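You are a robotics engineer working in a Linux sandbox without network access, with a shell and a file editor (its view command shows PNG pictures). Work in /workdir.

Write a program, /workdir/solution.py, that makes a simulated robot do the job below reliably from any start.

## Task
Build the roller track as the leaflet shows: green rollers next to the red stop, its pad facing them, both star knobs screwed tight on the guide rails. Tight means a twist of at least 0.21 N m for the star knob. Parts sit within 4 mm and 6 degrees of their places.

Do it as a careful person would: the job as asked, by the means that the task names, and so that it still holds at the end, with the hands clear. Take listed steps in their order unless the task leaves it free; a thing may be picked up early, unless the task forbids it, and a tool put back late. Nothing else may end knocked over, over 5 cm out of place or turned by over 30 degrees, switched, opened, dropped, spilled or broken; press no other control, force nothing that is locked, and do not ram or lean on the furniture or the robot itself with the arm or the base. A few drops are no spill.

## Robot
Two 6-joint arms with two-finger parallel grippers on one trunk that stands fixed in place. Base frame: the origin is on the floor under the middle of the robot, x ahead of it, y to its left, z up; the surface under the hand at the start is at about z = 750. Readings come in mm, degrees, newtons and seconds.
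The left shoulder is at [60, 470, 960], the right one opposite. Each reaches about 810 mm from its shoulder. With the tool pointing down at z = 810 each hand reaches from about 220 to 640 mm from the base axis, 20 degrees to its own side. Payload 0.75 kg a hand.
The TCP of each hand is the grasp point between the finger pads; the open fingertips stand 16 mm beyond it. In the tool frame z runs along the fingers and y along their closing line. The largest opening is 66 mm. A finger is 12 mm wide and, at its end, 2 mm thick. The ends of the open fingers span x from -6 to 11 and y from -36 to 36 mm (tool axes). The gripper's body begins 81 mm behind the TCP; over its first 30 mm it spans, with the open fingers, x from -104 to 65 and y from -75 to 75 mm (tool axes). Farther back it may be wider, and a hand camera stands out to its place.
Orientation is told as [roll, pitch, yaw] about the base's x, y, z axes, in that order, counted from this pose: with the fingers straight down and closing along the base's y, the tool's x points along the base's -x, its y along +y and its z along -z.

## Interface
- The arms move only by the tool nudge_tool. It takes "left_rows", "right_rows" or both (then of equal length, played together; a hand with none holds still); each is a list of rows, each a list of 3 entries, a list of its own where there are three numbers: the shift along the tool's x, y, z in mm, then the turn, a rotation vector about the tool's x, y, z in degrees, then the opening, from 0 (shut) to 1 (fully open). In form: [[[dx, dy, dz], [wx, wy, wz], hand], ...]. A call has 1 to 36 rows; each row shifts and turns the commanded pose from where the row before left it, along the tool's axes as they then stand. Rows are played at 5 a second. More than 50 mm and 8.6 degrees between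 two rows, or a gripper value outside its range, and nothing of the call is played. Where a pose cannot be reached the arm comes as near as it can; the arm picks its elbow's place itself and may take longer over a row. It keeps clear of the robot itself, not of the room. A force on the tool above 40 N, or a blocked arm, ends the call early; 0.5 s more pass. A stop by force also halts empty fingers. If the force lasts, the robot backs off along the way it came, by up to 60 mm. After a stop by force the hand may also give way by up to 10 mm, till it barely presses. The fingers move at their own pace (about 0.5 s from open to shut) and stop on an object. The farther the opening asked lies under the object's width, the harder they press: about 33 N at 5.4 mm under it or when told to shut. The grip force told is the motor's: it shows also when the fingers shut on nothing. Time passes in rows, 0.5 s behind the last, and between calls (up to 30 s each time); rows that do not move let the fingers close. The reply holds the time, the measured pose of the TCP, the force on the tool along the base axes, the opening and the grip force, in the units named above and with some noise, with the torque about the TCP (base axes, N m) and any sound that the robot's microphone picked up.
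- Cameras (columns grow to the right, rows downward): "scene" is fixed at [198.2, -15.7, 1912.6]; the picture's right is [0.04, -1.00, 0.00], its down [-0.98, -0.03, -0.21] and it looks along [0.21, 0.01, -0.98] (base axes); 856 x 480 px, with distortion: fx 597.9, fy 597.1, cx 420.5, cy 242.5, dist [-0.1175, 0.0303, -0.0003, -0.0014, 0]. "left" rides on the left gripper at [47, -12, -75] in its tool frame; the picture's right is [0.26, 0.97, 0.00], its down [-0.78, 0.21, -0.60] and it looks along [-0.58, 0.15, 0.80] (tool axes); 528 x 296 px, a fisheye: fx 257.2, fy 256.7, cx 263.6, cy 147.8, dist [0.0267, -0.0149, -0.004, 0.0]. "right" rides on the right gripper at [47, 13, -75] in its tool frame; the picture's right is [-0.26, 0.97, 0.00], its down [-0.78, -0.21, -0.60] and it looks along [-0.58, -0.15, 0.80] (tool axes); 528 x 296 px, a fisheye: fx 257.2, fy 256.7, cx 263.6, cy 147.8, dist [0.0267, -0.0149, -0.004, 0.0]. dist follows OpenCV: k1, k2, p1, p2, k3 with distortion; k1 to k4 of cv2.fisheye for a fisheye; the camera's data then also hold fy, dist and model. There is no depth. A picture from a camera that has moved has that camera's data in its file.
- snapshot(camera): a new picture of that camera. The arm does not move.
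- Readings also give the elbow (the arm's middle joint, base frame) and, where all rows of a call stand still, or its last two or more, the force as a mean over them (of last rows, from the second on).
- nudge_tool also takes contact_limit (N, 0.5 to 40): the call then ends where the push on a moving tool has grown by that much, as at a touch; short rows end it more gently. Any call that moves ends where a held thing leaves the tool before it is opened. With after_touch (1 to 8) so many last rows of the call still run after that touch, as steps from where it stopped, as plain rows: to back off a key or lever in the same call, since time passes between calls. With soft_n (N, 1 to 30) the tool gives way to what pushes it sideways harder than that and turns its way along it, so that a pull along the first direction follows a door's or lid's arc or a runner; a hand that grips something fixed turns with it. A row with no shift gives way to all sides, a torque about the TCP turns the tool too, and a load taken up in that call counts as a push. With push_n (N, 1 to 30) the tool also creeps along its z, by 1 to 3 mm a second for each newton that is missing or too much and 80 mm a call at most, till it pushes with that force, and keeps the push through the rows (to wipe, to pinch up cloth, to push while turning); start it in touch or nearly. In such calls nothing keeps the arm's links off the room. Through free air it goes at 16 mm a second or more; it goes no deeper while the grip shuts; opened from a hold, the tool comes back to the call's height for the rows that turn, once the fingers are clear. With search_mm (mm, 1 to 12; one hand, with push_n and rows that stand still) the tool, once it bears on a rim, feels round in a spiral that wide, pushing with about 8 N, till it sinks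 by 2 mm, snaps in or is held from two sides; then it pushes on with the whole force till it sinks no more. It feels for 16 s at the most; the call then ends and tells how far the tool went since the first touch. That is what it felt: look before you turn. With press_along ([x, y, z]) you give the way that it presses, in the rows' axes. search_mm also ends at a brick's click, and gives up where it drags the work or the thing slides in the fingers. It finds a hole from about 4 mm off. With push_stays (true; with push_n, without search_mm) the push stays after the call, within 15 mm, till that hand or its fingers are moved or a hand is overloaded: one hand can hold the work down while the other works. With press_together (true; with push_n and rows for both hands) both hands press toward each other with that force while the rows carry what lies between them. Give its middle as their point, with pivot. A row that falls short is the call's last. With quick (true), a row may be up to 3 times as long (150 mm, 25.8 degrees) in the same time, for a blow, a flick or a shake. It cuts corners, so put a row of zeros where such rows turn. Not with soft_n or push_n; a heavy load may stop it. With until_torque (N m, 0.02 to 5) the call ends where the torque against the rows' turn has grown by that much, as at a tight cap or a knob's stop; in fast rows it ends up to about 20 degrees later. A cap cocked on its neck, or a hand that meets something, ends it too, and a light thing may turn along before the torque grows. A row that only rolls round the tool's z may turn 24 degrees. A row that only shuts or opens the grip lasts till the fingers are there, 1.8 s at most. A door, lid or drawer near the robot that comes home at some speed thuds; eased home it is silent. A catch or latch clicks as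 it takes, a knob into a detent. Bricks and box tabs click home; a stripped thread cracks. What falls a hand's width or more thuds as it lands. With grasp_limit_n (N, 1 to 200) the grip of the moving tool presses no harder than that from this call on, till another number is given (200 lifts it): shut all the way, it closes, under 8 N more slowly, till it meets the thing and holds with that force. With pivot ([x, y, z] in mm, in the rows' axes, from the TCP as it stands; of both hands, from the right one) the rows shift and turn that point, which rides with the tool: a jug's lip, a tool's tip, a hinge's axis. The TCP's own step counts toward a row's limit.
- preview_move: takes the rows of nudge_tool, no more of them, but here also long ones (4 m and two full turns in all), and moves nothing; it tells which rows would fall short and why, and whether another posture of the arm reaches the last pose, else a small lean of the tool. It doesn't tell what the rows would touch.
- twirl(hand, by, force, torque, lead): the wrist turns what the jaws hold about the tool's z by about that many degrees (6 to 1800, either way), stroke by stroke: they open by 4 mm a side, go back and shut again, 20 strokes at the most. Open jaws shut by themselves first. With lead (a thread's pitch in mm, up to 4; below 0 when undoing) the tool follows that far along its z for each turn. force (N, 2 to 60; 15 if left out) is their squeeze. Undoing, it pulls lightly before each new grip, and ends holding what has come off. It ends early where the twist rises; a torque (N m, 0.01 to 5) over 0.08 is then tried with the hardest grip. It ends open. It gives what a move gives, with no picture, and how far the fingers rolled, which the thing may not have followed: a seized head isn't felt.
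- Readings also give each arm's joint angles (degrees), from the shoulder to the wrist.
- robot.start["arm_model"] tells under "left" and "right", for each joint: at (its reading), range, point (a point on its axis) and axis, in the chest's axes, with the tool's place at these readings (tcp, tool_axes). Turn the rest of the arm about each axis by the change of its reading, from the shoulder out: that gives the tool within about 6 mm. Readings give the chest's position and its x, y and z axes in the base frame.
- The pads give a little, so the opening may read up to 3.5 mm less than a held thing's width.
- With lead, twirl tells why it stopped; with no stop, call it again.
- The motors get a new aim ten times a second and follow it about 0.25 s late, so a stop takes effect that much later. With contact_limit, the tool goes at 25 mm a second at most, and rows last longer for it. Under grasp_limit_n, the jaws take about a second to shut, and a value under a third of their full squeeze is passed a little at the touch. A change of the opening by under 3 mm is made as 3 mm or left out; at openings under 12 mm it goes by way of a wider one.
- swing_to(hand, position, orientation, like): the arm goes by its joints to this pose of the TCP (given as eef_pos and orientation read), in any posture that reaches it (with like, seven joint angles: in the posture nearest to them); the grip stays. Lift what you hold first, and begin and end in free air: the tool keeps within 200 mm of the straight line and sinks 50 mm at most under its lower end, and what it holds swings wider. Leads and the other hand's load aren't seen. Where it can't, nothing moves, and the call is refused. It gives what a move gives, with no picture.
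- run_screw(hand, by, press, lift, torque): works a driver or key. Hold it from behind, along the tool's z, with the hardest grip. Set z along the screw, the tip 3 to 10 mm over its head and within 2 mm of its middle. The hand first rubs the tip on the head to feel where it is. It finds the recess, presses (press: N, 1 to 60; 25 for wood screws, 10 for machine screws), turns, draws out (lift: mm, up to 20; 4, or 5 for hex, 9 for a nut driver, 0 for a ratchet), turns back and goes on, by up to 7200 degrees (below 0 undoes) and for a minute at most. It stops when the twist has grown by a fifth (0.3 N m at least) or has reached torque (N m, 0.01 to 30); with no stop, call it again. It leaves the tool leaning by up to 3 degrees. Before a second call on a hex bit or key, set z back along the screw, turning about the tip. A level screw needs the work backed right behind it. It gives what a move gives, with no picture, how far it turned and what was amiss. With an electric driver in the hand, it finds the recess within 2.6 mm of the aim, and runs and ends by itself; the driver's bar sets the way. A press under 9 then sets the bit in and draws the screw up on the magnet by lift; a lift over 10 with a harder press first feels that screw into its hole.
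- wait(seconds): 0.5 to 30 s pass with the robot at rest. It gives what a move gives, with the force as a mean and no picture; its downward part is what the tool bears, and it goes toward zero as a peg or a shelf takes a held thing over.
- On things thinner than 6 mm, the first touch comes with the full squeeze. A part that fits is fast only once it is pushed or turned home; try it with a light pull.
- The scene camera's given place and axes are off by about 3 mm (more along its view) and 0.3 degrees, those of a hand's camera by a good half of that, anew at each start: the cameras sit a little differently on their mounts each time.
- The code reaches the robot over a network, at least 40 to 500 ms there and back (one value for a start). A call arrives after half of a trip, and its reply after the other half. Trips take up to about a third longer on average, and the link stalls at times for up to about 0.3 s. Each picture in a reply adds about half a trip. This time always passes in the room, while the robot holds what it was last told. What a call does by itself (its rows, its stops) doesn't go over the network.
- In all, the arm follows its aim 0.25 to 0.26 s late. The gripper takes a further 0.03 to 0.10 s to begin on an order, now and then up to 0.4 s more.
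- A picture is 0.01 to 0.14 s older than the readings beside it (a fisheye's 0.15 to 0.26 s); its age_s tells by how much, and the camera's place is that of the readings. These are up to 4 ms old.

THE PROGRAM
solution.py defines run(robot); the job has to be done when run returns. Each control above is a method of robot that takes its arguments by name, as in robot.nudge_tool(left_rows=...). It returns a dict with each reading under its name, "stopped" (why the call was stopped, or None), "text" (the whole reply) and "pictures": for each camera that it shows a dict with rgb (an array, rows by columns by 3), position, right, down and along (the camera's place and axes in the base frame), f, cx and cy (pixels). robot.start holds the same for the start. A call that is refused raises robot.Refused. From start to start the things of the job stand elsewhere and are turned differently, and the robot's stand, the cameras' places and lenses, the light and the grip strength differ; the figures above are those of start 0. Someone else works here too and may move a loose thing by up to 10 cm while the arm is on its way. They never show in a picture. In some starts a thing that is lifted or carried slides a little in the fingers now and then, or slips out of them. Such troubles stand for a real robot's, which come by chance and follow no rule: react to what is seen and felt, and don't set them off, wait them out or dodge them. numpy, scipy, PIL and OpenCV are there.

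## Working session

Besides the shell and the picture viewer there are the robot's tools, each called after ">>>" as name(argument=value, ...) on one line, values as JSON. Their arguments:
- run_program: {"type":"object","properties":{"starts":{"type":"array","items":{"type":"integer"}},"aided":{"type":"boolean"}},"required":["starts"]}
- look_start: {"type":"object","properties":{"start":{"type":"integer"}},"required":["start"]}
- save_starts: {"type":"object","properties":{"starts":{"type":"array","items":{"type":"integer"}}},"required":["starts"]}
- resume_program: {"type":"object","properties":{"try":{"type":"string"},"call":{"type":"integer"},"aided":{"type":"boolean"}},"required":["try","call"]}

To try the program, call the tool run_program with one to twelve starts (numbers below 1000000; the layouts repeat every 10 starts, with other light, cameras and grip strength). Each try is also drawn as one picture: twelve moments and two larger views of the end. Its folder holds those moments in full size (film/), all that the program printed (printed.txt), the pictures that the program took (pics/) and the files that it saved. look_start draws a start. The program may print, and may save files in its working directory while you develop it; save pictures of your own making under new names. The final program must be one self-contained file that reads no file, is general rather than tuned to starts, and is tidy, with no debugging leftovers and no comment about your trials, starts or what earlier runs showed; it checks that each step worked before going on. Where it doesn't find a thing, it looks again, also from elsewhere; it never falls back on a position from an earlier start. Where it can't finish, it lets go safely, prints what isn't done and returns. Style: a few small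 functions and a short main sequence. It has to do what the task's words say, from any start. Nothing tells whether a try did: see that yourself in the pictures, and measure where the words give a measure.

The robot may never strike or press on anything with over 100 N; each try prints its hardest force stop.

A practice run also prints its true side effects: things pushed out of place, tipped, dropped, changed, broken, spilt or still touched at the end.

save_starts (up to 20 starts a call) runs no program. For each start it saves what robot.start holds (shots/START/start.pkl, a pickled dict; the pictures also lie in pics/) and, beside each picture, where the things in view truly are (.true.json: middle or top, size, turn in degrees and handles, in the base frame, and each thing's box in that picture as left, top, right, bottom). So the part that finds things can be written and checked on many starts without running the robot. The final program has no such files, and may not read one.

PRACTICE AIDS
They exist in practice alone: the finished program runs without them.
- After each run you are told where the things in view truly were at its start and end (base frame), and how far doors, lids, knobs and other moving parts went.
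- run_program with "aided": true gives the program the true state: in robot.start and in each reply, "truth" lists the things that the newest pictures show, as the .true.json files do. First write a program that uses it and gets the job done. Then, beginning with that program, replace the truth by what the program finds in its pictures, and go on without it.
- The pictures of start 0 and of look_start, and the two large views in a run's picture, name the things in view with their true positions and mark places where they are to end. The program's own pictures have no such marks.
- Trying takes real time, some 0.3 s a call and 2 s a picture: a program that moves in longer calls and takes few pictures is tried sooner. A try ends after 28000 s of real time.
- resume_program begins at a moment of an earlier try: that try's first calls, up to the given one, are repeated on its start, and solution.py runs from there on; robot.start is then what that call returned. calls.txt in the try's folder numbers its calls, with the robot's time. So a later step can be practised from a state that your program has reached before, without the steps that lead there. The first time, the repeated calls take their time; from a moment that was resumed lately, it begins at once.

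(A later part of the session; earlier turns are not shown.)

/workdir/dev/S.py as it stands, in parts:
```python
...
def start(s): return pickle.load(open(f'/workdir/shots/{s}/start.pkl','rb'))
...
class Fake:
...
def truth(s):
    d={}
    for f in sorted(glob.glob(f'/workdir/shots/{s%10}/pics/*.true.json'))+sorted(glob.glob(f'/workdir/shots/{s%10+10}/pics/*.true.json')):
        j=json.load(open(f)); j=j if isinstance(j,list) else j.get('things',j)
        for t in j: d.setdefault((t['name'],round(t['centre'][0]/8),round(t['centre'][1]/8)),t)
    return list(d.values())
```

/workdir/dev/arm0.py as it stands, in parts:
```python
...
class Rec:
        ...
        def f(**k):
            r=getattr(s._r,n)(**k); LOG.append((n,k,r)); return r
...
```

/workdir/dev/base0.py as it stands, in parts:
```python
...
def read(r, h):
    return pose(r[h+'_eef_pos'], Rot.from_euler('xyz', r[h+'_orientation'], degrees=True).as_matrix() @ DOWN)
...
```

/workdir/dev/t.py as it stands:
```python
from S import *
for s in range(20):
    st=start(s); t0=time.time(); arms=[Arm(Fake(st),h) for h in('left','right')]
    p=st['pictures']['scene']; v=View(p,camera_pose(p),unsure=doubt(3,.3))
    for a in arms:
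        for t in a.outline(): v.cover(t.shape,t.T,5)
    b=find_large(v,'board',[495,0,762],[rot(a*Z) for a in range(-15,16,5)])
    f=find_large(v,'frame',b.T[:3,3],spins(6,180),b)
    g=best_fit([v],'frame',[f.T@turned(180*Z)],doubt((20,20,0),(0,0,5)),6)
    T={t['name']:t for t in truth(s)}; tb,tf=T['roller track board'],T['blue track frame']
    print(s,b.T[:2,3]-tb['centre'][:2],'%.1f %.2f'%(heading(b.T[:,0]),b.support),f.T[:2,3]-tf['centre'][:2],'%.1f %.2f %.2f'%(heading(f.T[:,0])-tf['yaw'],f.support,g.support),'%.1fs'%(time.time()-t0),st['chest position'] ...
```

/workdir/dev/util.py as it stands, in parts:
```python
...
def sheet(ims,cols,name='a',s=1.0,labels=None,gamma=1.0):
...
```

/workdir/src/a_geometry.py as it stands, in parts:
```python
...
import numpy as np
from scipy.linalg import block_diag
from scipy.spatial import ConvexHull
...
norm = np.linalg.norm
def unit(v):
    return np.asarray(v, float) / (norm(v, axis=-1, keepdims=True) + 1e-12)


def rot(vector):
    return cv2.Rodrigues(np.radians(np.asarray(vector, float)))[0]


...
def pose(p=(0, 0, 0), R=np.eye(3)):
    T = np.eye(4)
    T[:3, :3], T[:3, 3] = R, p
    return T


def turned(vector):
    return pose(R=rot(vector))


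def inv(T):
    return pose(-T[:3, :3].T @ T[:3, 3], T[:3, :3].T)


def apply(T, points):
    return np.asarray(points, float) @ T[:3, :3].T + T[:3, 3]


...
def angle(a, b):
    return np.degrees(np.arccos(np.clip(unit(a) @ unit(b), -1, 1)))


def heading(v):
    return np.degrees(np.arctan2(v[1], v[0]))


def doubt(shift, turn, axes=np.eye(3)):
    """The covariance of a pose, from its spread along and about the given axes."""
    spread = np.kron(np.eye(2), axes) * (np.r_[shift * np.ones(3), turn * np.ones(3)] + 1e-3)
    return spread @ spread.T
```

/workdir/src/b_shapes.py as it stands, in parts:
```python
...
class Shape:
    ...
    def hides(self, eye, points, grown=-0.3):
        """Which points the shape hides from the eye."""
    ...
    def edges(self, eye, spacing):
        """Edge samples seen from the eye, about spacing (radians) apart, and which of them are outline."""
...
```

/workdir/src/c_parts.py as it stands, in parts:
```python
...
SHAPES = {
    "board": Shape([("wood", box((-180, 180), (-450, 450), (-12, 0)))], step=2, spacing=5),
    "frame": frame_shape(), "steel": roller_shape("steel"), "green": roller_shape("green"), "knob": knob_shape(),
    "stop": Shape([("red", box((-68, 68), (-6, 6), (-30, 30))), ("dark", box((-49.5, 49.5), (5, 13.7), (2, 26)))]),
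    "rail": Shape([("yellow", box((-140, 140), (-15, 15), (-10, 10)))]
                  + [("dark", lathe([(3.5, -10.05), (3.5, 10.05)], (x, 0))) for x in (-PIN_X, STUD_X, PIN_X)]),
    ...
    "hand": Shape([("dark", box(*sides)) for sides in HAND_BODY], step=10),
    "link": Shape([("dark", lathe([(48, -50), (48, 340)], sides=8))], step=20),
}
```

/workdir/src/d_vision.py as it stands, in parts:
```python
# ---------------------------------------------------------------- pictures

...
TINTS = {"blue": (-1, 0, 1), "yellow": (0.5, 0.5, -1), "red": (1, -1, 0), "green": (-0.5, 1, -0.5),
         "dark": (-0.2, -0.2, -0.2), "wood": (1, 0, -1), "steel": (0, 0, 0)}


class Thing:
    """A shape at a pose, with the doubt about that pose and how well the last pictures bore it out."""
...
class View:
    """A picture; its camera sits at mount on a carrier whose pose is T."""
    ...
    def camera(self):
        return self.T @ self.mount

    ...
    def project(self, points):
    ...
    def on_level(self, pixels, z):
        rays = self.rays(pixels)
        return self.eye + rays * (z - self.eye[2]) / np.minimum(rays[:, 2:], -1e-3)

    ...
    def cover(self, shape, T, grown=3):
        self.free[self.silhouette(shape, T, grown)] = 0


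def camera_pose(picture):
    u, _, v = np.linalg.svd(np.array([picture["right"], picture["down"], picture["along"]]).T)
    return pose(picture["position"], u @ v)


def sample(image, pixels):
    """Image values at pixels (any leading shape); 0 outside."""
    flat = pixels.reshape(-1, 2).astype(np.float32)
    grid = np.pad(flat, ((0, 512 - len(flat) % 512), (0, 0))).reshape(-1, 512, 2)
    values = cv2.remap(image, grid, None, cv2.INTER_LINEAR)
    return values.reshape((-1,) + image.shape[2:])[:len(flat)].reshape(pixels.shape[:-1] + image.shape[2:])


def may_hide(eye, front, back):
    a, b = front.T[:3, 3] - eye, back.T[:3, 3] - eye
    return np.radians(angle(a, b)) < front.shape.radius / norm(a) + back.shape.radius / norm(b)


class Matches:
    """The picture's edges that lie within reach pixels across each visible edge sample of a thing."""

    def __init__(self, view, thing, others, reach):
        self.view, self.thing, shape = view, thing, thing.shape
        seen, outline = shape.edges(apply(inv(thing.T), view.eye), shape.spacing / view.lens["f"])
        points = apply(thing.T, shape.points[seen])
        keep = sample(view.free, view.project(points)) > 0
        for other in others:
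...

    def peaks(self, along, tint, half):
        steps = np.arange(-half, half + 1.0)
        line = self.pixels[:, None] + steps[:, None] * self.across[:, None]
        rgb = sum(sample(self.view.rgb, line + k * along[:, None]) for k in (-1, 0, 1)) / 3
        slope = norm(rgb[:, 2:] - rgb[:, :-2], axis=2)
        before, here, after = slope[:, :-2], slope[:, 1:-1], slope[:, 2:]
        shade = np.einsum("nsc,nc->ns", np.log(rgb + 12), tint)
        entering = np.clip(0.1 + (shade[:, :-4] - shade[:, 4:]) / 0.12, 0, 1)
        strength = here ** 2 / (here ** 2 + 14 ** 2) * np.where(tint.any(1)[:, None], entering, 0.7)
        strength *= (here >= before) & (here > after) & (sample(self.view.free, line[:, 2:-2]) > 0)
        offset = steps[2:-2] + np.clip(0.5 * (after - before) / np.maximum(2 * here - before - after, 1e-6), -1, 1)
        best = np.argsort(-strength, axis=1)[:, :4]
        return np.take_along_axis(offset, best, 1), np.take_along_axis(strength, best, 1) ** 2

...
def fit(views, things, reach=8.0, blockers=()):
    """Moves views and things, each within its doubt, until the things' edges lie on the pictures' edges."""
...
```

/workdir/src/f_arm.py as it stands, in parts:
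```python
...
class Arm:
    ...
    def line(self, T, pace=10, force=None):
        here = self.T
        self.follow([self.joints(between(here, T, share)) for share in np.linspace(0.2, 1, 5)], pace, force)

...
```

View /workdir/v/a.png

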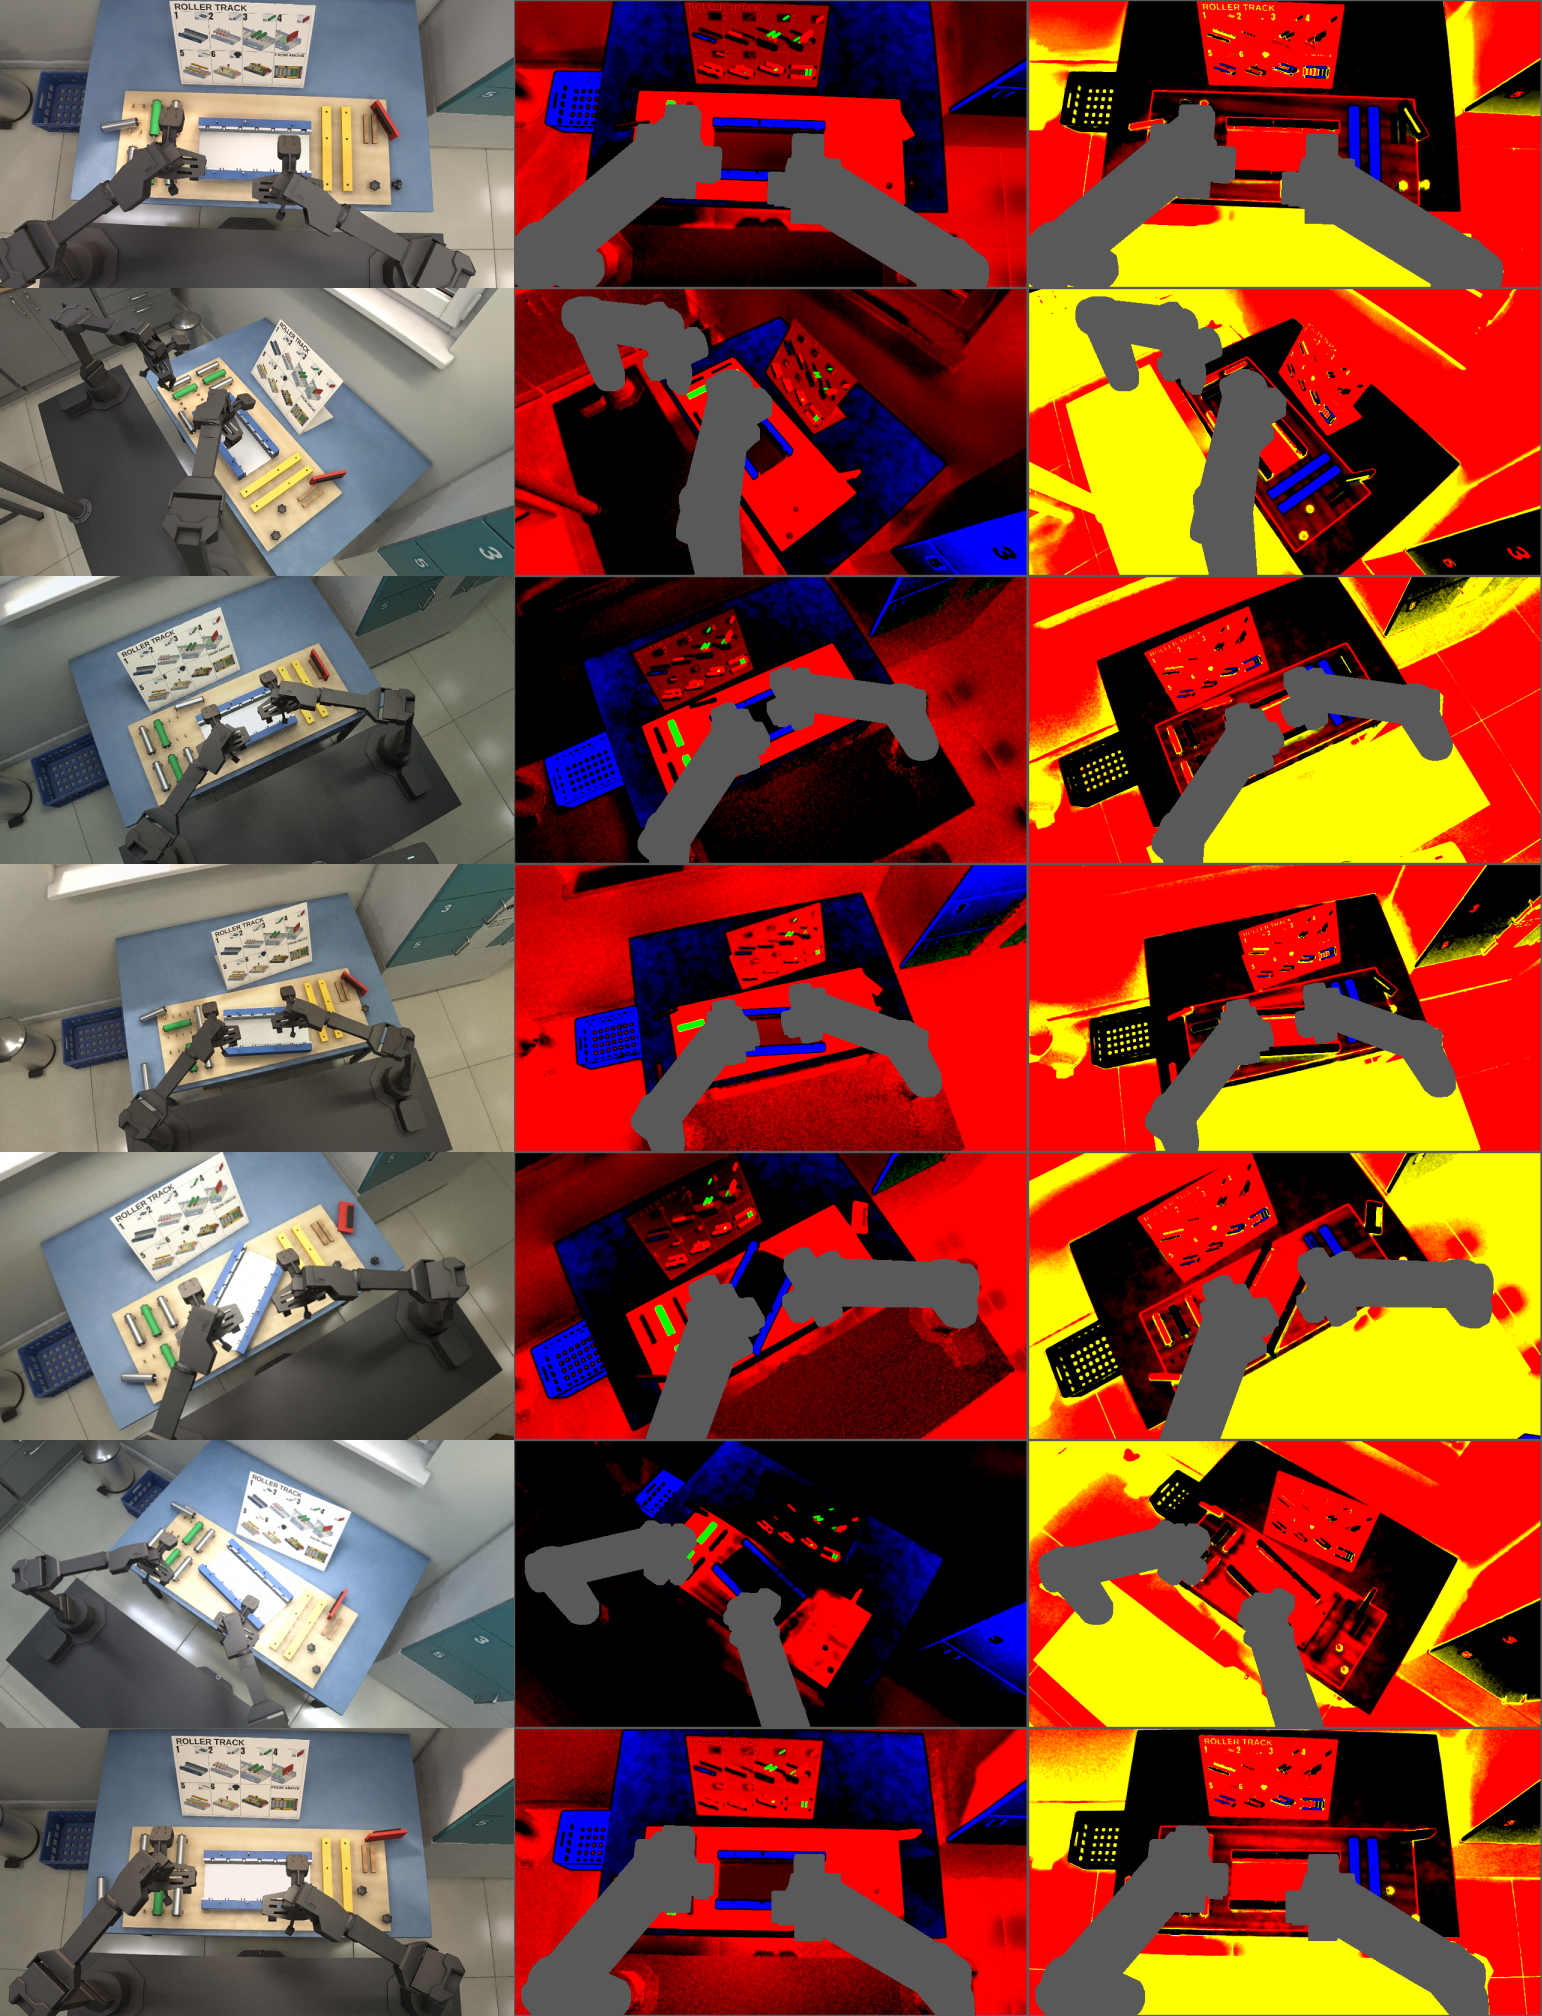

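```bash
cd /workdir/src; python3 - <<'E'
d=open('d_vision.py').read()
i=d.index('class Matches'); j=d.index('    def peaks')
d=d[:i]+'''def edge_samples(view, thing, others=()):
    """The visible edge samples of a thing: their numbers, which are outline, their pixels, and the way out across each."""
    shape = thing.shape
    seen, outline = shape.edges(apply(inv(thing.T), view.eye), shape.spacing / view.lens["f"])
    nudges = np.stack([0 * shape.steps[seen], shape.steps[seen], shape.side_a[seen] + shape.side_b[seen]])
    points = apply(thing.T, shape.points[seen] + 0.1 * nudges)
    pixels, ahead, outside = view.project(points)
    across = unit(ahead - pixels)[:, ::-1] * [1, -1]
    across *= np.where(np.sum(across * (outside - pixels), 1) < 0, -1, 1)[:, None]
    keep = sample(view.free, pixels) > 0
    for other in others:
        if other is not thing and keep.any() and may_hide(view.eye, other, thing):
            keep[keep] = ~other.shape.hides(apply(inv(other.T), view.eye), apply(inv(other.T), points[0, keep]), -1)
    return seen[keep], outline[keep], pixels[keep], across[keep]


class Matches:
    """The picture's edges that lie within reach pixels across each visible edge sample of a thing."""

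    def __init__(self, view, thing, others, reach):
        seen, outline, self.pixels, self.across = edge_samples(view, thing, others)
        self.view, self.thing, self.points = view, thing, thing.shape.points[seen]
        tint = np.array([TINTS[c] for c in thing.shape.colours[seen]]).reshape(-1, 3) * outline[:, None]
        self.offsets, self.strengths = self.peaks(self.across[:, ::-1] * [1, -1], tint, int(reach) + 3)

'''+d[j:]
open('d_vision.py','w').write(d)
c=open('c_parts.py').read().replace("[(48, -50), (48, 340)]","[(34, -30), (34, 320)]"); open('c_parts.py','w').write(c)
E
cat > g_search.py <<'E'
# ---------------------------------------------------------------- finding things

def spins(step, end=360):
    return [turned(a * Z) for a in range(0, end, step)]


def outline_maps(view, colour):
    """For 16 outward directions, how much each pixel looks like the outline of a thing of that colour."""
    image = view.rgb / 130 if colour == "steel" else np.log(view.rgb + 12) @ np.float32(TINTS[colour])
    dx, dy = (cv2.Sobel(image, -1, *order) / 4 / CONTRASTS.get(colour, 0.12) for order in ((1, 0), (0, 1)))
    maps = []
    for c, s in (rot(22.5 * k * Z)[:2, 0].tolist() for k in range(16)):
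        across, along = -dx * c - dy * s, abs(dx * s - dy * c)
        if colour == "steel":
            across, along = norm(across, axis=2), norm(along, axis=2)
        edge = np.where(view.free > 0, np.clip(across - 1.5 * along, 0, 1), 0.3).astype(np.float32)
        maps.append(cv2.blur(cv2.dilate(edge, np.ones((4, 4))), (4, 4), anchor=(1, 1)))
    return np.pad(maps, ((0, 0), (WIDEST_SLIDE,) * 2, (WIDEST_SLIDE,) * 2))


def slide(view, maps, kind, T, span):
    """Slides a thing's outline by up to span mm over the picture: the scores and poses where it fits best."""
    _, outline, pixels, across = edge_samples(view, Thing(kind, T))
    some = np.flatnonzero(outline)[::outline.sum() // 90 + 1]
    if len(some) < 12:
        return []
    span = int(min(span * view.lens["f"] / norm(T[:3, 3] - view.eye), WIDEST_SLIDE))
    column, row = (pixels[some].round().astype(int) + WIDEST_SLIDE - span).T
    way = np.round(heading(across[some].T) / 22.5).astype(int) % 16
    scores = sliding_window_view(maps, (2 * span + 1,) * 2, (1, 2))[way, row, column].mean(0)
    peaks = np.argwhere((scores == cv2.dilate(scores, np.ones((11, 11)))) & (scores > 0.4))
    centre = view.project(T[:3, 3]) - span
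    return [(scores[r, c], pose(view.on_level(centre + (c, r), T[2, 3])[0], T[:3, :3])) for r, c in peaks]


def sightings(view, kind, poses, span):
    """Poses within span mm of the given ones where the picture may show such a thing, the likeliest first."""
    maps = outline_maps(view, SHAPES[kind].solids[0][0])
    found = [hit for T in poses if angle(T[:3, 3] - view.eye, view.camera[:3, 2]) < 55 for hit in slide(view, maps, kind, T, span)]
    return [T for _, T in sorted(found, key=lambda hit: -hit[0])]


def best_fit(views, kind, poses, unsure, reach, blockers=()):
    """The one of these poses that the views bear out best once it is fitted."""
    trials = [Thing(kind, T, unsure) for T in poses]
    for trial in trials:
        fit([copy.copy(view) for view in views], [trial], reach, blockers)
    return max(trials, key=lambda trial: trial.support, default=Thing(kind, None))


def find_large(view, kind, near, turns):
    """The board or the frame, standing level somewhere near a point."""
    level = doubt((20, 20, 0), (0, 0, 5))
    tiles = [pose(np.add(near, (x, y, 0))) for x in (-70, 70) for y in (-70, 70)]
    return best_fit([view], kind, sightings(view, kind, [T @ R for T in tiles for R in turns], 80)[:8], level, 12)


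E
python3 - <<'E'
d=open('d_vision.py').read()
d=d.replace('''"steel": (0, 0, 0)}
''','''"steel": (0, 0, 0)}
CONTRASTS = {"red": 0.25, "green": 0.2, "dark": 0.15}
WIDEST_SLIDE = 60
''');open('d_vision.py','w').write(d)
a=open('a_geometry.py').read().replace("from scipy.linalg","from numpy.lib.stride_tricks import sliding_window_view\nfrom scipy.linalg"); open('a_geometry.py','w').write(a)
E
cd ../dev; sed -i 's/\[rot(a\*Z) for a in range(-15,16,5)\]/[turned(a*Z) for a in range(-12,13,1)]/; s/spins(6,180),b)/spins(3,180))/; s/t.T,5)/t.T,2)/' t.py; export OMP_NUM_THREADS=1 OPENBLAS_NUM_THREADS=1; python3 t.py
```

```text
0 [4.19 6.47] 0.1 0.89 [2.25 5.39] 180.1 0.70 0.79 4.1s [-0.0, -0.0, 959.9]
1 [ 3.53 10.52] -0.0 0.94 [ 2.58 11.46] -0.1 0.85 0.77 3.7s [-0.1, -0.1, 959.8]
2 [3.54 3.06] 0.3 0.89 [-4.92 -2.35] 180.4 0.70 0.71 3.3s [0.1, -0.1, 960.1]
3 [ 9.15 -0.46] 0.1 0.93 [4.12 1.54] 0.0 0.81 0.72 3.7s [0.0, -0.1, 960.1]
4 [3.39 3.87] 0.0 0.97 [1.12 5.44] 179.8 0.78 0.84 4.0s [-0.0, -0.0, 959.9]
5 [3.25 2.61] -0.0 0.95 [-0.32  5.54] 180.0 0.73 0.76 4.1s [-0.0, -0.0, 960.0]
6 [2.76 0.56] -0.0 0.88 [-3.45 -0.4 ] 179.8 0.71 0.75 4.1s [0.1, -0.1, 960.0]
7 [ 7.59 -0.57] -0.3 0.95 [-77.95  -0.86] 179.8 0.25 0.25 4.4s [0.0, 0.0, 960.0]
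8 [ 3.14 -1.47] -0.1 0.94 [-2.09 -0.32] -0.1 0.79 0.73 4.2s [0.0, -0.1, 960.1]
9 [13.28 -1.97] -0.2 0.91 [4.42 0.39] -0.1 0.84 0.75 4.2s [-0.1, -0.1, 960.0]
10 [1.43 2.44] -0.0 0.87 [-4.52  1.45] 180.1 0.71 0.74 4.2s [-0.0, -0.1, 960.0]
11 [3.75 3.75] 0.1 0.94 [-0.77  4.98] -0.2 0.80 0.76 4.2s [0.0, 0.1, 959.9]
12 [0.01 4.6 ] 0.5 0.90 [ 1.11 -0.6 ] 180.5 0.69 0.77 3.9s [0.1, -0.1, 960.0]
13 [-2.09 -4.12] 0.3 0.94 [-13.1    1.32] 0.1 0.78 0.72 3.7s [-0.1, -0.0, 959.8]
14 [-6.1  2.9] 0.3 0.86 [-4.14 -0.13] 179.5 0.61 0.64 4.1s [0.0, 0.0, 959.8]
15 [ 4.47 -2.12] 0.0 0.91 [-32.91  73.42] 197.5 0.21 0.19 4.9s [0.2, -0.2, 959.9]
16 [ 6.76 -2.63] 0.1 0.94 [ 5.1  -1.71] 180.1 0.72 0.80 4.6s [0.0, -0.1, 960.1]
17 [2.02 2.04] 0.1 0.96 [-3.51  0.36] 180.2 0.73 0.78 3.8s [-0.3, 0.0, 960.0]
18 [6.67 0.71] -0.2 0.96 [ 3.83 -1.33] -0.1 0.84 0.74 3.9s [-0.0, 0.2, 960.1]
19 [ 6.59 -2.19] -0.1 0.88 [-13.96  65.36] -12.4 0.20 0.20 3.9s [-0.1, 0.0, 959.9]
```

```bash
cd /workdir/src; python3 - <<'E'
d=open('g_search.py').read()
d=d.replace('''    _, outline, pixels, across = edge_samples(view, Thing(kind, T))
''','''    seen, outline, pixels, across = edge_samples(view, Thing(kind, T))
    outline &= SHAPES[kind].colours[seen] == SHAPES[kind].colours[0]
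''').replace("SHAPES[kind].solids[0][0]","SHAPES[kind].colours[0]").replace("[:8], level","[:5], level")
open('g_search.py','w').write(d)
E
cd ../dev;  export OMP_NUM_THREADS=1 OPENBLAS_NUM_THREADS=1; python3 t.py | cut -c1-75
```

```text
0 [4.19 6.47] 0.1 0.89 [2.25 5.23] 180.1 0.70 0.79 4.0s [-0.0, -0.0, 959.9]
1 [ 3.53 10.52] -0.0 0.94 [ 2.43 11.2 ] -0.1 0.85 0.77 4.1s [-0.1, -0.1, 95
2 [3.54 3.06] 0.3 0.89 [-5.23 -2.57] 180.4 0.70 0.71 3.6s [0.1, -0.1, 960.1
3 [ 9.15 -0.46] 0.1 0.93 [ -4.23 -47.94] 0.1 0.66 0.64 4.2s [0.0, -0.1, 960
4 [3.39 3.87] 0.0 0.97 [-117.97 -100.7 ] -90.9 0.40 0.38 4.0s [-0.0, -0.0, 
5 [3.25 2.61] -0.0 0.95 [-70.4   63.58] 90.1 0.36 0.35 3.9s [-0.0, -0.0, 96
6 [2.76 0.56] -0.0 0.88 [ 83.84 -75.25] 89.4 0.54 0.54 3.8s [0.1, -0.1, 960
7 [ 7.59 -0.57] -0.3 0.95 [200.27  78.91] 152.6 0.26 0.26 3.9s [0.0, 0.0, 9
8 [ 3.14 -1.47] -0.1 0.94 [-2.09 -0.32] -0.1 0.79 0.73 3.6s [0.0, -0.1, 960
9 [13.28 -1.97] -0.2 0.91 [ 4.97 -0.96] -0.1 0.84 0.75 3.8s [-0.1, -0.1, 96
10 [0.34 4.27] 0.0 0.86 [-5.42  2.47] 180.1 0.71 0.74 4.1s [-0.0, -0.1, 960
11 [3.75 3.75] 0.1 0.94 [-0.21  4.85] -0.2 0.80 0.76 3.9s [0.0, 0.1, 959.9]
12 [0.26 7.7 ] 0.5 0.90 [-105.11  -55.48] 145.2 0.28 0.29 4.3s [0.1, -0.1, 
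13 [-2.09 -4.12] 0.3 0.94 [ 0.66 51.37] 0.1 0.55 0.54 3.9s [-0.1, -0.0, 959
14 [-4.46  0.27] 0.2 0.86 [ 67.62 107.07] 87.7 0.34 0.30 3.7s [0.0, 0.0, 95
15 [ 4.47 -2.12] 0.0 0.91 [-66.58  94.15] 90.1 0.19 0.18 4.4s [0.2, -0.2, 9
16 [ 6.76 -2.63] 0.1 0.94 [ 4.15 -1.75] 180.1 0.72 0.80 4.3s [0.0, -0.1, 96
17 [2.02 2.04] 0.1 0.96 [-1.94  0.34] 180.1 0.73 0.79 3.7s [-0.3, 0.0, 960.
18 [5.26 0.56] -0.2 0.96 [ 4.   -0.57] -0.2 0.84 0.74 4.1s [-0.0, 0.2, 960.
19 [ 6.59 -2.19] -0.1 0.88 [46.31 62.29] 98.6 0.23 0.24 4.2s [-0.1, 0.0, 95
```

```bash
cd /workdir/src; python3 - <<'E'
d=open('d_vision.py').read()
i=d.index('def edge_samples'); j=d.index('    def peaks')
d=d[:i]+'''def edge_samples(view, shape, T):
    """The edge samples that face a view: their numbers, which are outline, their pixels, and the way out across each."""
    seen, outline = shape.edges(apply(inv(T), view.eye), shape.spacing / view.lens["f"])
    nudges = np.stack([0 * shape.steps[seen], shape.steps[seen], shape.side_a[seen] + shape.side_b[seen]])
    pixels, ahead, outside = view.project(apply(T, shape.points[seen] + 0.1 * nudges))
    across = unit(ahead - pixels)[:, ::-1] * [1, -1]
    return seen, outline, pixels, across * np.where(np.sum(across * (outside - pixels), 1) < 0, -1, 1)[:, None]


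class Matches:
    """The picture's edges that lie within reach pixels across each visible edge sample of a thing."""

    def __init__(self, view, thing, others, reach):
        seen, outline, pixels, across = edge_samples(view, thing.shape, thing.T)
        keep = sample(view.free, pixels) > 0
        for other in others:
            if other is not thing and keep.any() and may_hide(view.eye, other, thing):
                points = apply(inv(other.T) @ thing.T, thing.shape.points[seen[keep]])
                keep[keep] = ~other.shape.hides(apply(inv(other.T), view.eye), points, -1)
        self.view, self.thing = view, thing
        self.points, self.pixels, self.across = thing.shape.points[seen[keep]], pixels[keep], across[keep]
        tint = np.array([TINTS[c] for c in thing.shape.colours[seen[keep]]]).reshape(-1, 3) * outline[keep, None]
        self.offsets, self.strengths = self.peaks(self.across[:, ::-1] * [1, -1], tint, int(reach) + 3)

'''+d[j:]
d=d.replace("WIDEST_SLIDE = 60\n","")
open('d_vision.py','w').write(d)
d=open('g_search.py').read()
d=d.replace("edge_samples(view, Thing(kind, T))","edge_samples(view, SHAPES[kind], T)").replace('''    if len(some) < 12:
        return []
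''','').replace("view.eye), WIDEST_SLIDE))","view.eye), MARGIN / 2))").replace("(pixels[some].round().astype(int) + WIDEST_SLIDE - span).T","np.clip(pixels[some].round() + MARGIN - span, 0, np.subtract(maps.shape[:0:-1], 2 * span + 1)).astype(int).T").replace("(WIDEST_SLIDE,) * 2, (WIDEST_SLIDE,) * 2))","(MARGIN, MARGIN), (MARGIN, MARGIN)), constant_values=0.3)").replace("def spins","MARGIN = 120\n\n\ndef spins")
open('g_search.py','w').write(d)
E
cd ../dev;  export OMP_NUM_THREADS=1 OPENBLAS_NUM_THREADS=1; python3 t.py | cut -c1-68
```

```text
0 [4.18 6.68] 0.1 0.89 [ 88.43 110.19] 91.3 0.21 0.18 4.4s [-0.0, -0
1 [ 3.53 10.52] -0.0 0.94 [ 2.36 11.07] -0.1 0.85 0.77 3.9s [-0.1, -
2 [3.53 3.54] 0.3 0.89 [-5.   -2.83] 180.4 0.70 0.71 3.6s [0.1, -0.1
3 [ 9.   -2.68] 0.0 0.93 [6.14 2.35] 0.1 0.81 0.73 3.9s [0.0, -0.1, 
4 [3.39 3.87] 0.0 0.97 [0.85 5.61] 179.8 0.78 0.84 3.8s [-0.0, -0.0,
5 [3.05 2.71] -0.0 0.95 [  -4.99 -134.86] 176.1 0.33 0.38 3.6s [-0.0
6 [ 3.86 -2.67] 0.0 0.87 [-4.03 -0.4 ] 179.8 0.71 0.75 3.7s [0.1, -0
7 [ 7.75 -0.26] -0.3 0.95 [198.91  77.98] 152.2 0.27 0.26 3.9s [0.0,
8 [ 2.94 -1.99] -0.1 0.94 [ -56.89 -155.08] -75.1 0.16 0.15 4.2s [0.
9 [13.28 -1.97] -0.2 0.91 [ 4.62 -1.09] -0.1 0.84 0.75 3.9s [-0.1, -
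10 [0.22 4.23] 0.0 0.87 [-2.44  1.07] 179.9 0.71 0.74 4.0s [-0.0, -0
11 [3.66 3.24] 0.1 0.94 [-1.46  4.78] -0.2 0.80 0.76 3.6s [0.0, 0.1,
12 [0.01 4.59] 0.5 0.90 [  1.89 108.07] 52.7 0.25 0.26 4.1s [0.1, -0
13 [-2.36 -2.67] 0.3 0.94 [-168.36   83.87] 0.1 0.33 0.33 3.7s [-0.1
14 [-4.84  0.92] 0.2 0.88 [56.01 71.5 ] 223.2 0.27 0.28 3.5s [0.0, 0
15 [ 4.61 -2.13] 0.0 0.91 [ 2.85 32.75] 89.7 0.22 0.22 3.8s [0.2, -0
16 [ 6.41 -3.11] 0.1 0.94 [122.58  78.21] 92.2 0.22 0.20 3.8s [0.0, 
17 [2.02 2.04] 0.1 0.96 [-137.4    76.23] 167.5 0.26 0.24 3.6s [-0.3
18 [5.26 0.56] -0.2 0.96 [ 4.07 -0.47] -0.2 0.84 0.74 3.6s [-0.0, 0.
19 [ 6.62 -1.96] -0.1 0.88 [49.96 54.51] -79.6 0.23 0.24 3.6s [-0.1,
```

```bash
cd /workdir/dev; export OMP_NUM_THREADS=1 OPENBLAS_NUM_THREADS=1; cat > t2.py <<'E'
from S import *
ims=[]
for s in (0,8,13):
    st=start(s); arms=[Arm(Fake(st),h) for h in('left','right')]
    p=st['pictures']['scene']; v=View(p,camera_pose(p),unsure=doubt(3,.3))
    for a in arms:
        for t in a.outline(): v.cover(t.shape,t.T,2)
    T={t['name']:t for t in truth(s)}; f=T['blue track frame']; F=pose(f['centre'][:2]+[762],rot(f['yaw']*Z))
    maps=outline_maps(v,'blue'); print(sorted([(round(float(a),2),T[:2,3].round().tolist()) for a,T in slide(v,maps,'frame',F,60)])[::-1][:3])
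    m=(np.dstack([maps[0]+maps[8],maps[4],maps[12]]).clip(0,1)*255).astype(np.uint8)[120:-120,120:-120].copy()
    seen,o,px,ac=edge_samples(v,SHAPES['frame'],F); o&=SHAPES['frame'].colours[seen]=='blue'; im=p['rgb'].copy()
    for a,b in zip(px[o],ac[o]): cv2.line(im,tuple(a.astype(int)),tuple((a+5*b).astype(int)),(255,0,0))
    ims+=[im,m]
sheet(ims,2,s=.9)
E
python3 t2.py
```

```text
[(0.55, [423.0, -12.0]), (0.45, [418.0, -48.0]), (0.42, [418.0, 15.0])]
[(0.51, [478.0, 62.0]), (0.43, [477.0, 124.0]), (0.4, [470.0, -11.0])]
[(0.58, [542.0, 29.0])]
```

View /workdir/v/a.png

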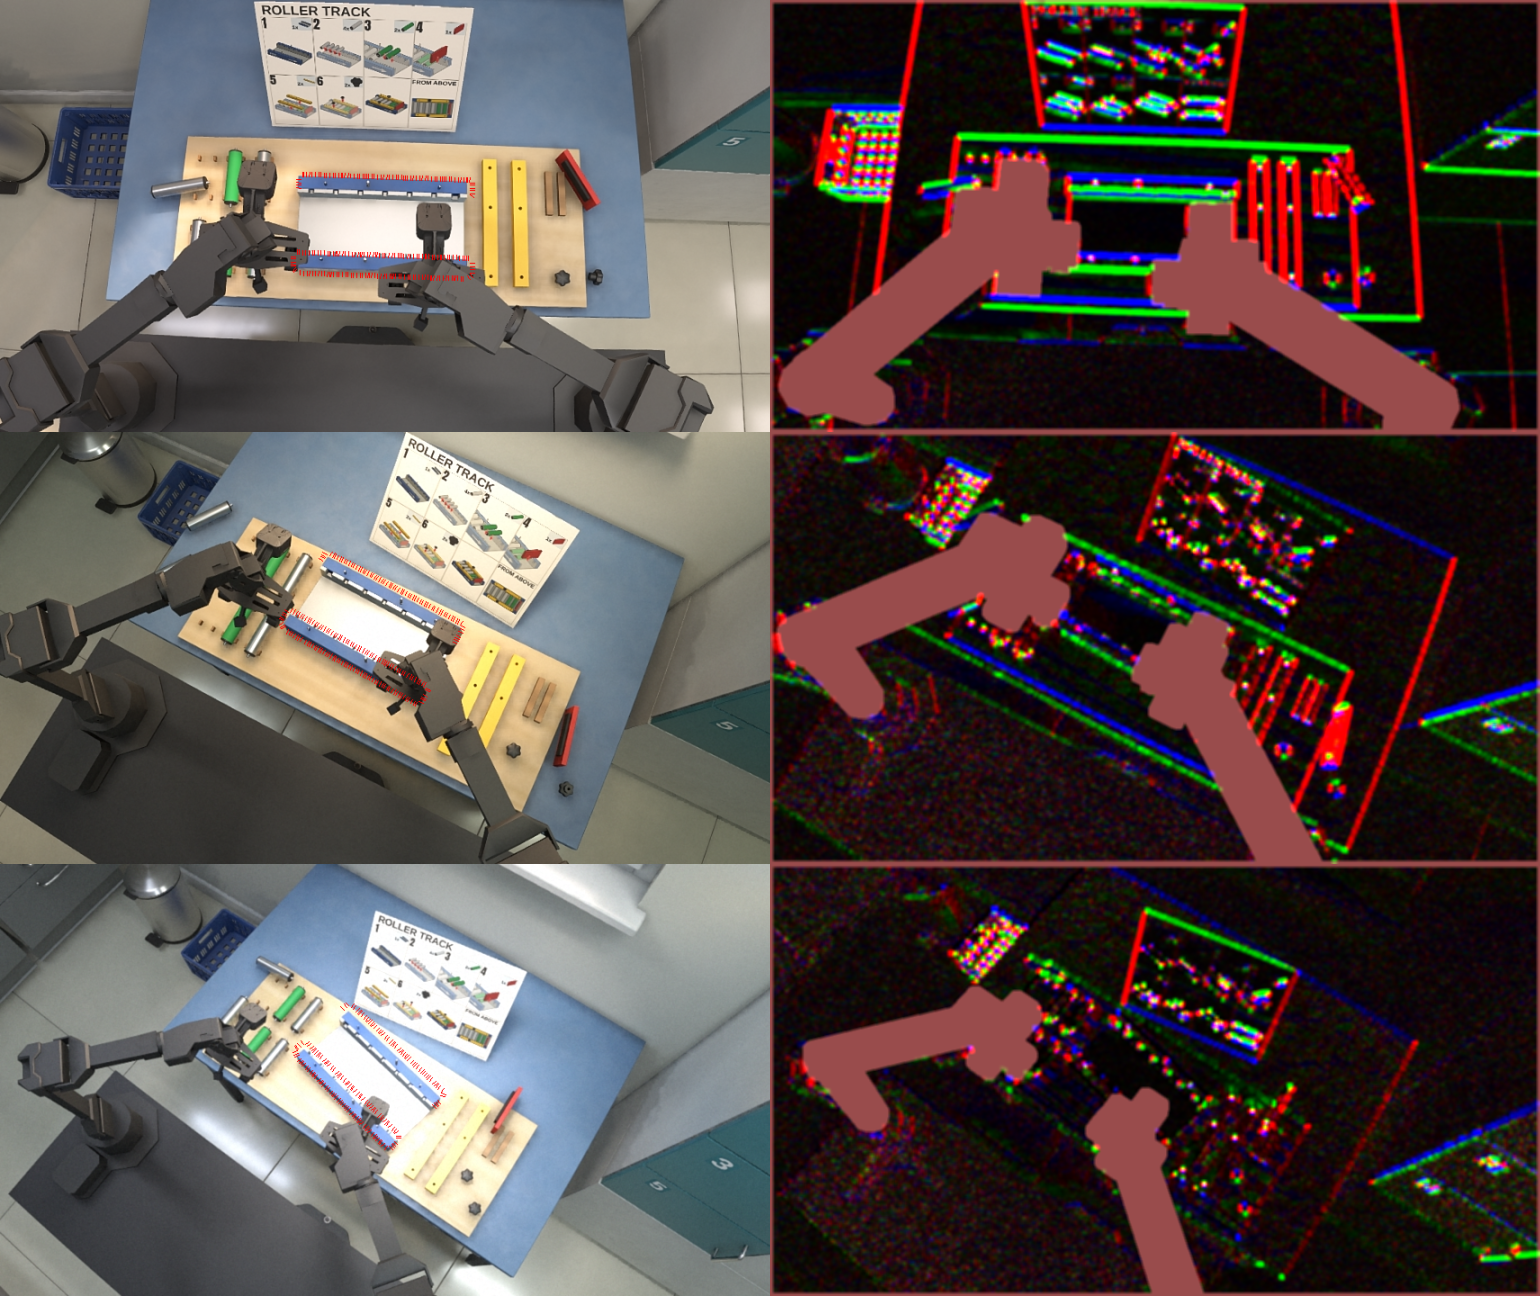

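```bash
cd /workdir/src; python3 - <<'E'
d=open('g_search.py').read()
i=d.index('def sightings'); j=d.index('def best_fit')
d=d[:i]+'''def sightings(view, kind, poses, span):
    """Scores and poses, within span mm of the given ones, where the picture may show such a thing; the best first."""
    maps = outline_maps(view, SHAPES[kind].colours[0])
    poses = [T for T in poses if angle(T[:3, 3] - view.eye, view.camera[:3, 2]) < 55]
    for spread, span in ((8, span), (4, 14)):
        spread_out = [cv2.blur(cv2.dilate(m, np.ones((spread, spread))), (4, 4), anchor=(1, 1)) for m in maps]
        padded = np.pad(spread_out, ((0, 0), (MARGIN, MARGIN), (MARGIN, MARGIN)), constant_values=0.3)
        hits = distinct([hit for T in poses for hit in slide(view, padded, kind, T, span)], 150)
        poses = [T for _, T in hits]
    return hits


def distinct(hits, count, shift=14, turn=1):
    """The best hits, leaving out those that lie close to a better one."""
    kept, poses = [], np.zeros((0, 4, 4))
    for score, T in sorted(hits, key=lambda hit: -hit[0]):
        close = (norm((poses - T)[:, :3, 3], axis=1) < shift) & (abs(poses - T)[:, :3, :3].max((1, 2)) < np.radians(turn))
        if len(kept) < count and not close.any():
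            kept.append((score, T))
            poses = np.r_[poses, [T]]
    return kept


'''+d[j:]
d=d.replace('''        edge = np.where(view.free > 0, np.clip(across - 1.5 * along, 0, 1), 0.3).astype(np.float32)
        maps.append(cv2.blur(cv2.dilate(edge, np.ones((4, 4))), (4, 4), anchor=(1, 1)))
    return np.pad(maps, ((0, 0), (MARGIN, MARGIN), (MARGIN, MARGIN)), constant_values=0.3)
''','''        maps.append(np.where(view.free > 0, np.clip(across - 1.5 * along - 0.1, 0, 1), 0.3).astype(np.float32))
    return maps
''')
d=d.replace('''    return best_fit([view], kind, sightings(view, kind, [T @ R for T in tiles for R in turns], 80)[:5], level, 12)
''','''    hits = distinct(sightings(view, kind, [T @ R for T in tiles for R in turns], 80), 4, turn=8)
    return best_fit([view], kind, [T for _, T in hits], level, 10)
''')
open('g_search.py','w').write(d)
E
cd ../dev;  export OMP_NUM_THREADS=1 OPENBLAS_NUM_THREADS=1; sed -i 's/range(-12,13,1)/range(-12,13,2)/' t.py; python3 t.py | cut -c1-68
```

```text
0 [4.01 7.11] 0.1 0.89 [119.77  -2.72] 90.8 0.21 0.21 6.0s [-0.0, -0
1 [ 3.67 10.79] -0.0 0.94 [ 2.29 11.51] -0.1 0.85 0.78 6.0s [-0.1, -
2 [3.69 1.91] 0.3 0.89 [-3.83 -1.57] 180.4 0.70 0.71 5.5s [0.1, -0.1
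3 [ 9.22 -0.84] 0.1 0.93 [6.16 1.79] 0.1 0.81 0.73 5.8s [0.0, -0.1, 
4 [3.54 3.97] 0.0 0.97 [1.03 5.41] 179.8 0.78 0.84 5.7s [-0.0, -0.0,
5 [3.   3.74] -0.0 0.95 [-89.07 201.59] 176.7 0.44 0.51 5.5s [-0.0, 
6 [ 3.88 -0.24] 0.0 0.87 [-1.2   1.24] 179.9 0.71 0.75 5.0s [0.1, -0
7 [ 7.9  -0.42] -0.3 0.95 [176.11  59.07] 174.8 0.28 0.27 5.1s [0.0,
8 [ 2.99 -1.56] -0.1 0.95 [-1.96 -1.03] -0.1 0.79 0.73 5.1s [0.0, -0
9 [13.31 -2.59] -0.2 0.91 [96.4  13.27] 84.9 0.24 0.24 4.9s [-0.1, -
10 [0.86 3.26] -0.0 0.87 [-2.84  0.64] 180.0 0.71 0.74 3.7s [-0.0, -
11 [3.83 2.8 ] 0.1 0.94 [-1.25  4.97] -0.2 0.80 0.76 4.5s [0.0, 0.1,
12 [0.1  5.34] 0.5 0.90 [ 1.5  -2.19] 180.5 0.69 0.77 4.8s [0.1, -0.
13 [-2.   -5.69] 0.2 0.94 [-8.92  0.12] 0.1 0.78 0.72 4.7s [-0.1, -0
14 [-4.03  5.64] 0.1 0.81 [-70.29 289.27] 89.0 0.32 0.27 4.3s [0.0, 
15 [ 4.53 -1.83] 0.0 0.91 [ 25.53 -31.42] 90.1 0.22 0.22 5.0s [0.2, 
16 [ 6.59 -3.09] 0.1 0.94 [-61.91 -26.14] 89.3 0.23 0.23 4.9s [0.0, 
17 [1.85 2.1 ] 0.1 0.96 [ -68.82 -122.99] 90.0 0.41 0.41 4.7s [-0.3,
18 [5.19 0.33] -0.2 0.96 [ 4.16 -0.71] -0.1 0.83 0.74 4.4s [-0.0, 0.
19 [ 6.5  -1.72] -0.1 0.88 [49.37 60.46] -80.5 0.24 0.23 4.3s [-0.1,
```

```bash
cd /workdir/dev; export OMP_NUM_THREADS=1 OPENBLAS_NUM_THREADS=1; cat > t2.py <<'E'
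from S import *
ims=[]
for s in (0,16,17,9):
    st=start(s); arms=[Arm(Fake(st),h) for h in('left','right')]
    p=st['pictures']['scene']; v=View(p,camera_pose(p),unsure=doubt(3,.3))
    for a in arms:
        for t in a.outline(): v.cover(t.shape,t.T,2)
    T={t['name']:t for t in truth(s)}; f=T['blue track frame']; F=pose(f['centre'][:2]+[762],rot(f['yaw']*Z))
    tiles = [pose(np.add(T['roller track board']['centre'], (x, y, 0))) for x in (-70, 70) for y in (-70, 70)]
    H=sightings(v,'frame',[T@R for T in tiles for R in spins(3,180)],80); H2=sightings(v,'frame',[F],30)
    print([(round(float(a),2),T[:2,3].round().tolist(),round(heading(T[:,0]))) for a,T in H[:3]+H2[:1]])
    im=p['rgb'].copy()
    for F,c in((H[0][1],(255,0,0)),(H2[0][1],(0,255,0))):
        seen,o,px,ac=edge_samples(v,SHAPES['frame'],F); o&=SHAPES['frame'].colours[seen]=='blue'
        for a,b in zip(px[o],ac[o]): cv2.line(im,tuple(a.astype(int)),tuple((a+3*b).astype(int)),c)
    ims+=[im]
sheet(ims,2,s=.9)
for s in range(20):
    p=start(s)['pictures']['scene']; v=View(p,camera_pose(p)); L=np.log(v.rgb+12); o={}
    for t in truth(s):
        c={'green':'green','red e':'red','yello':'yellow','blue ':'blue','rolle':'wood'}.get(t['name'][:5]); C=np.array(t['centre'],float)
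        if not c: continue
        P=C+np.random.randn(200,3)*[6,6,2]
        if c=='blue': P=apply(pose(C,rot(t['yaw']*Z)),np.c_[np.linspace(-170,170,200),np.tile([84,-84],100),np.full(200,9)])
        if c=='red': P=C+np.random.randn(200,3)*15
        if c=='wood': P=C+np.random.uniform(-1,1,(200,3))*[170,440,0]; o['w-yel']=np.percentile(sample(L,v.project(P))@TINTS['yellow'],75)
        o[c]=max(o.get(c,-9),np.percentile(sample(L,v.project(P))@TINTS[c],85))
    print(s,' '.join(f'{k} {x:.2f}' for k,x in sorted(o.items())))
E
python3 t2.py
```

```text
[(0.69, [359.0, -11.0], 0), (0.67, [542.0, -21.0], 0), (0.67, [359.0, -1.0], 3), (0.73, [425.0, -10.0], -90)]
[(0.68, [548.0, 97.0], 3), (0.67, [493.0, 128.0], 12), (0.67, [546.0, 70.0], 0), (0.68, [425.0, 28.0], -90)]
[(0.66, [283.0, 66.0], 81), (0.64, [309.0, 109.0], 81), (0.63, [312.0, 113.0], 78), (0.59, [419.0, -22.0], -90)]
[(0.69, [507.0, -8.0], 165), (0.69, [456.0, 5.0], 171), (0.68, [339.0, -12.0], 84), (0.67, [404.0, -24.0], 80)]
0 blue 0.59 green 0.72 red 0.89 w-yel 0.30 wood 0.40 yellow 0.93
1 blue 0.58 green 0.70 red 0.89 w-yel 0.30 wood 0.41 yellow 0.91
2 blue 0.62 green 0.71 red 0.96 w-yel 0.37 wood 0.47 yellow 1.02
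3 blue 0.38 green 0.71 red 0.84 w-yel 0.41 wood 0.55 yellow 0.63
4 blue 0.73 green 0.71 red 0.89 w-yel 0.20 wood 0.25 yellow 0.71
5 blue 0.65 green 0.72 red 0.84 w-yel 0.33 wood 0.42 yellow 0.81
6 blue 0.58 green 0.72 red 0.64 w-yel 0.35 wood 0.47 yellow 1.27
7 blue 0.59 green 0.70 red 0.73 w-yel 0.28 wood 0.35 yellow 0.13
8 blue 0.44 green 0.69 red 0.82 w-yel 0.38 wood 0.47 yellow 0.88
9 blue 0.68 green 0.73 red 0.78 w-yel 0.33 wood 0.42 yellow 1.12
10 blue 0.83 green 0.72 red 0.95 w-yel 0.30 wood 0.39 yellow 1.49
11 blue 0.63 green 0.71 red 0.85 w-yel 0.35 wood 0.44 yellow 0.91
12 blue 0.51 green 0.68 red 1.03 w-yel 0.27 wood 0.35 yellow 0.64
13 blue 0.37 green 0.62 red 0.70 w-yel 0.18 wood 0.25 yellow 0.24
14 blue 0.44 green 0.70 red 0.96 w-yel 0.34 wood 0.52 yellow 0.83
15 blue 0.51 green 0.71 red 0.91 w-yel 0.31 wood 0.39 yellow 0.68
16 blue 0.44 green 0.68 red 1.04 w-yel 0.31 wood 0.41 yellow 0.89
17 blue 0.64 green 0.67 red 0.82 w-yel 0.29 wood 0.38 yellow 0.80
18 blue 0.62 green 0.72 red 0.69 w-yel 0.29 wood 0.36 yellow 0.94
19 blue 0.64 green 0.81 red 0.75 w-yel 0.29 wood 0.37 yellow 0.53
```

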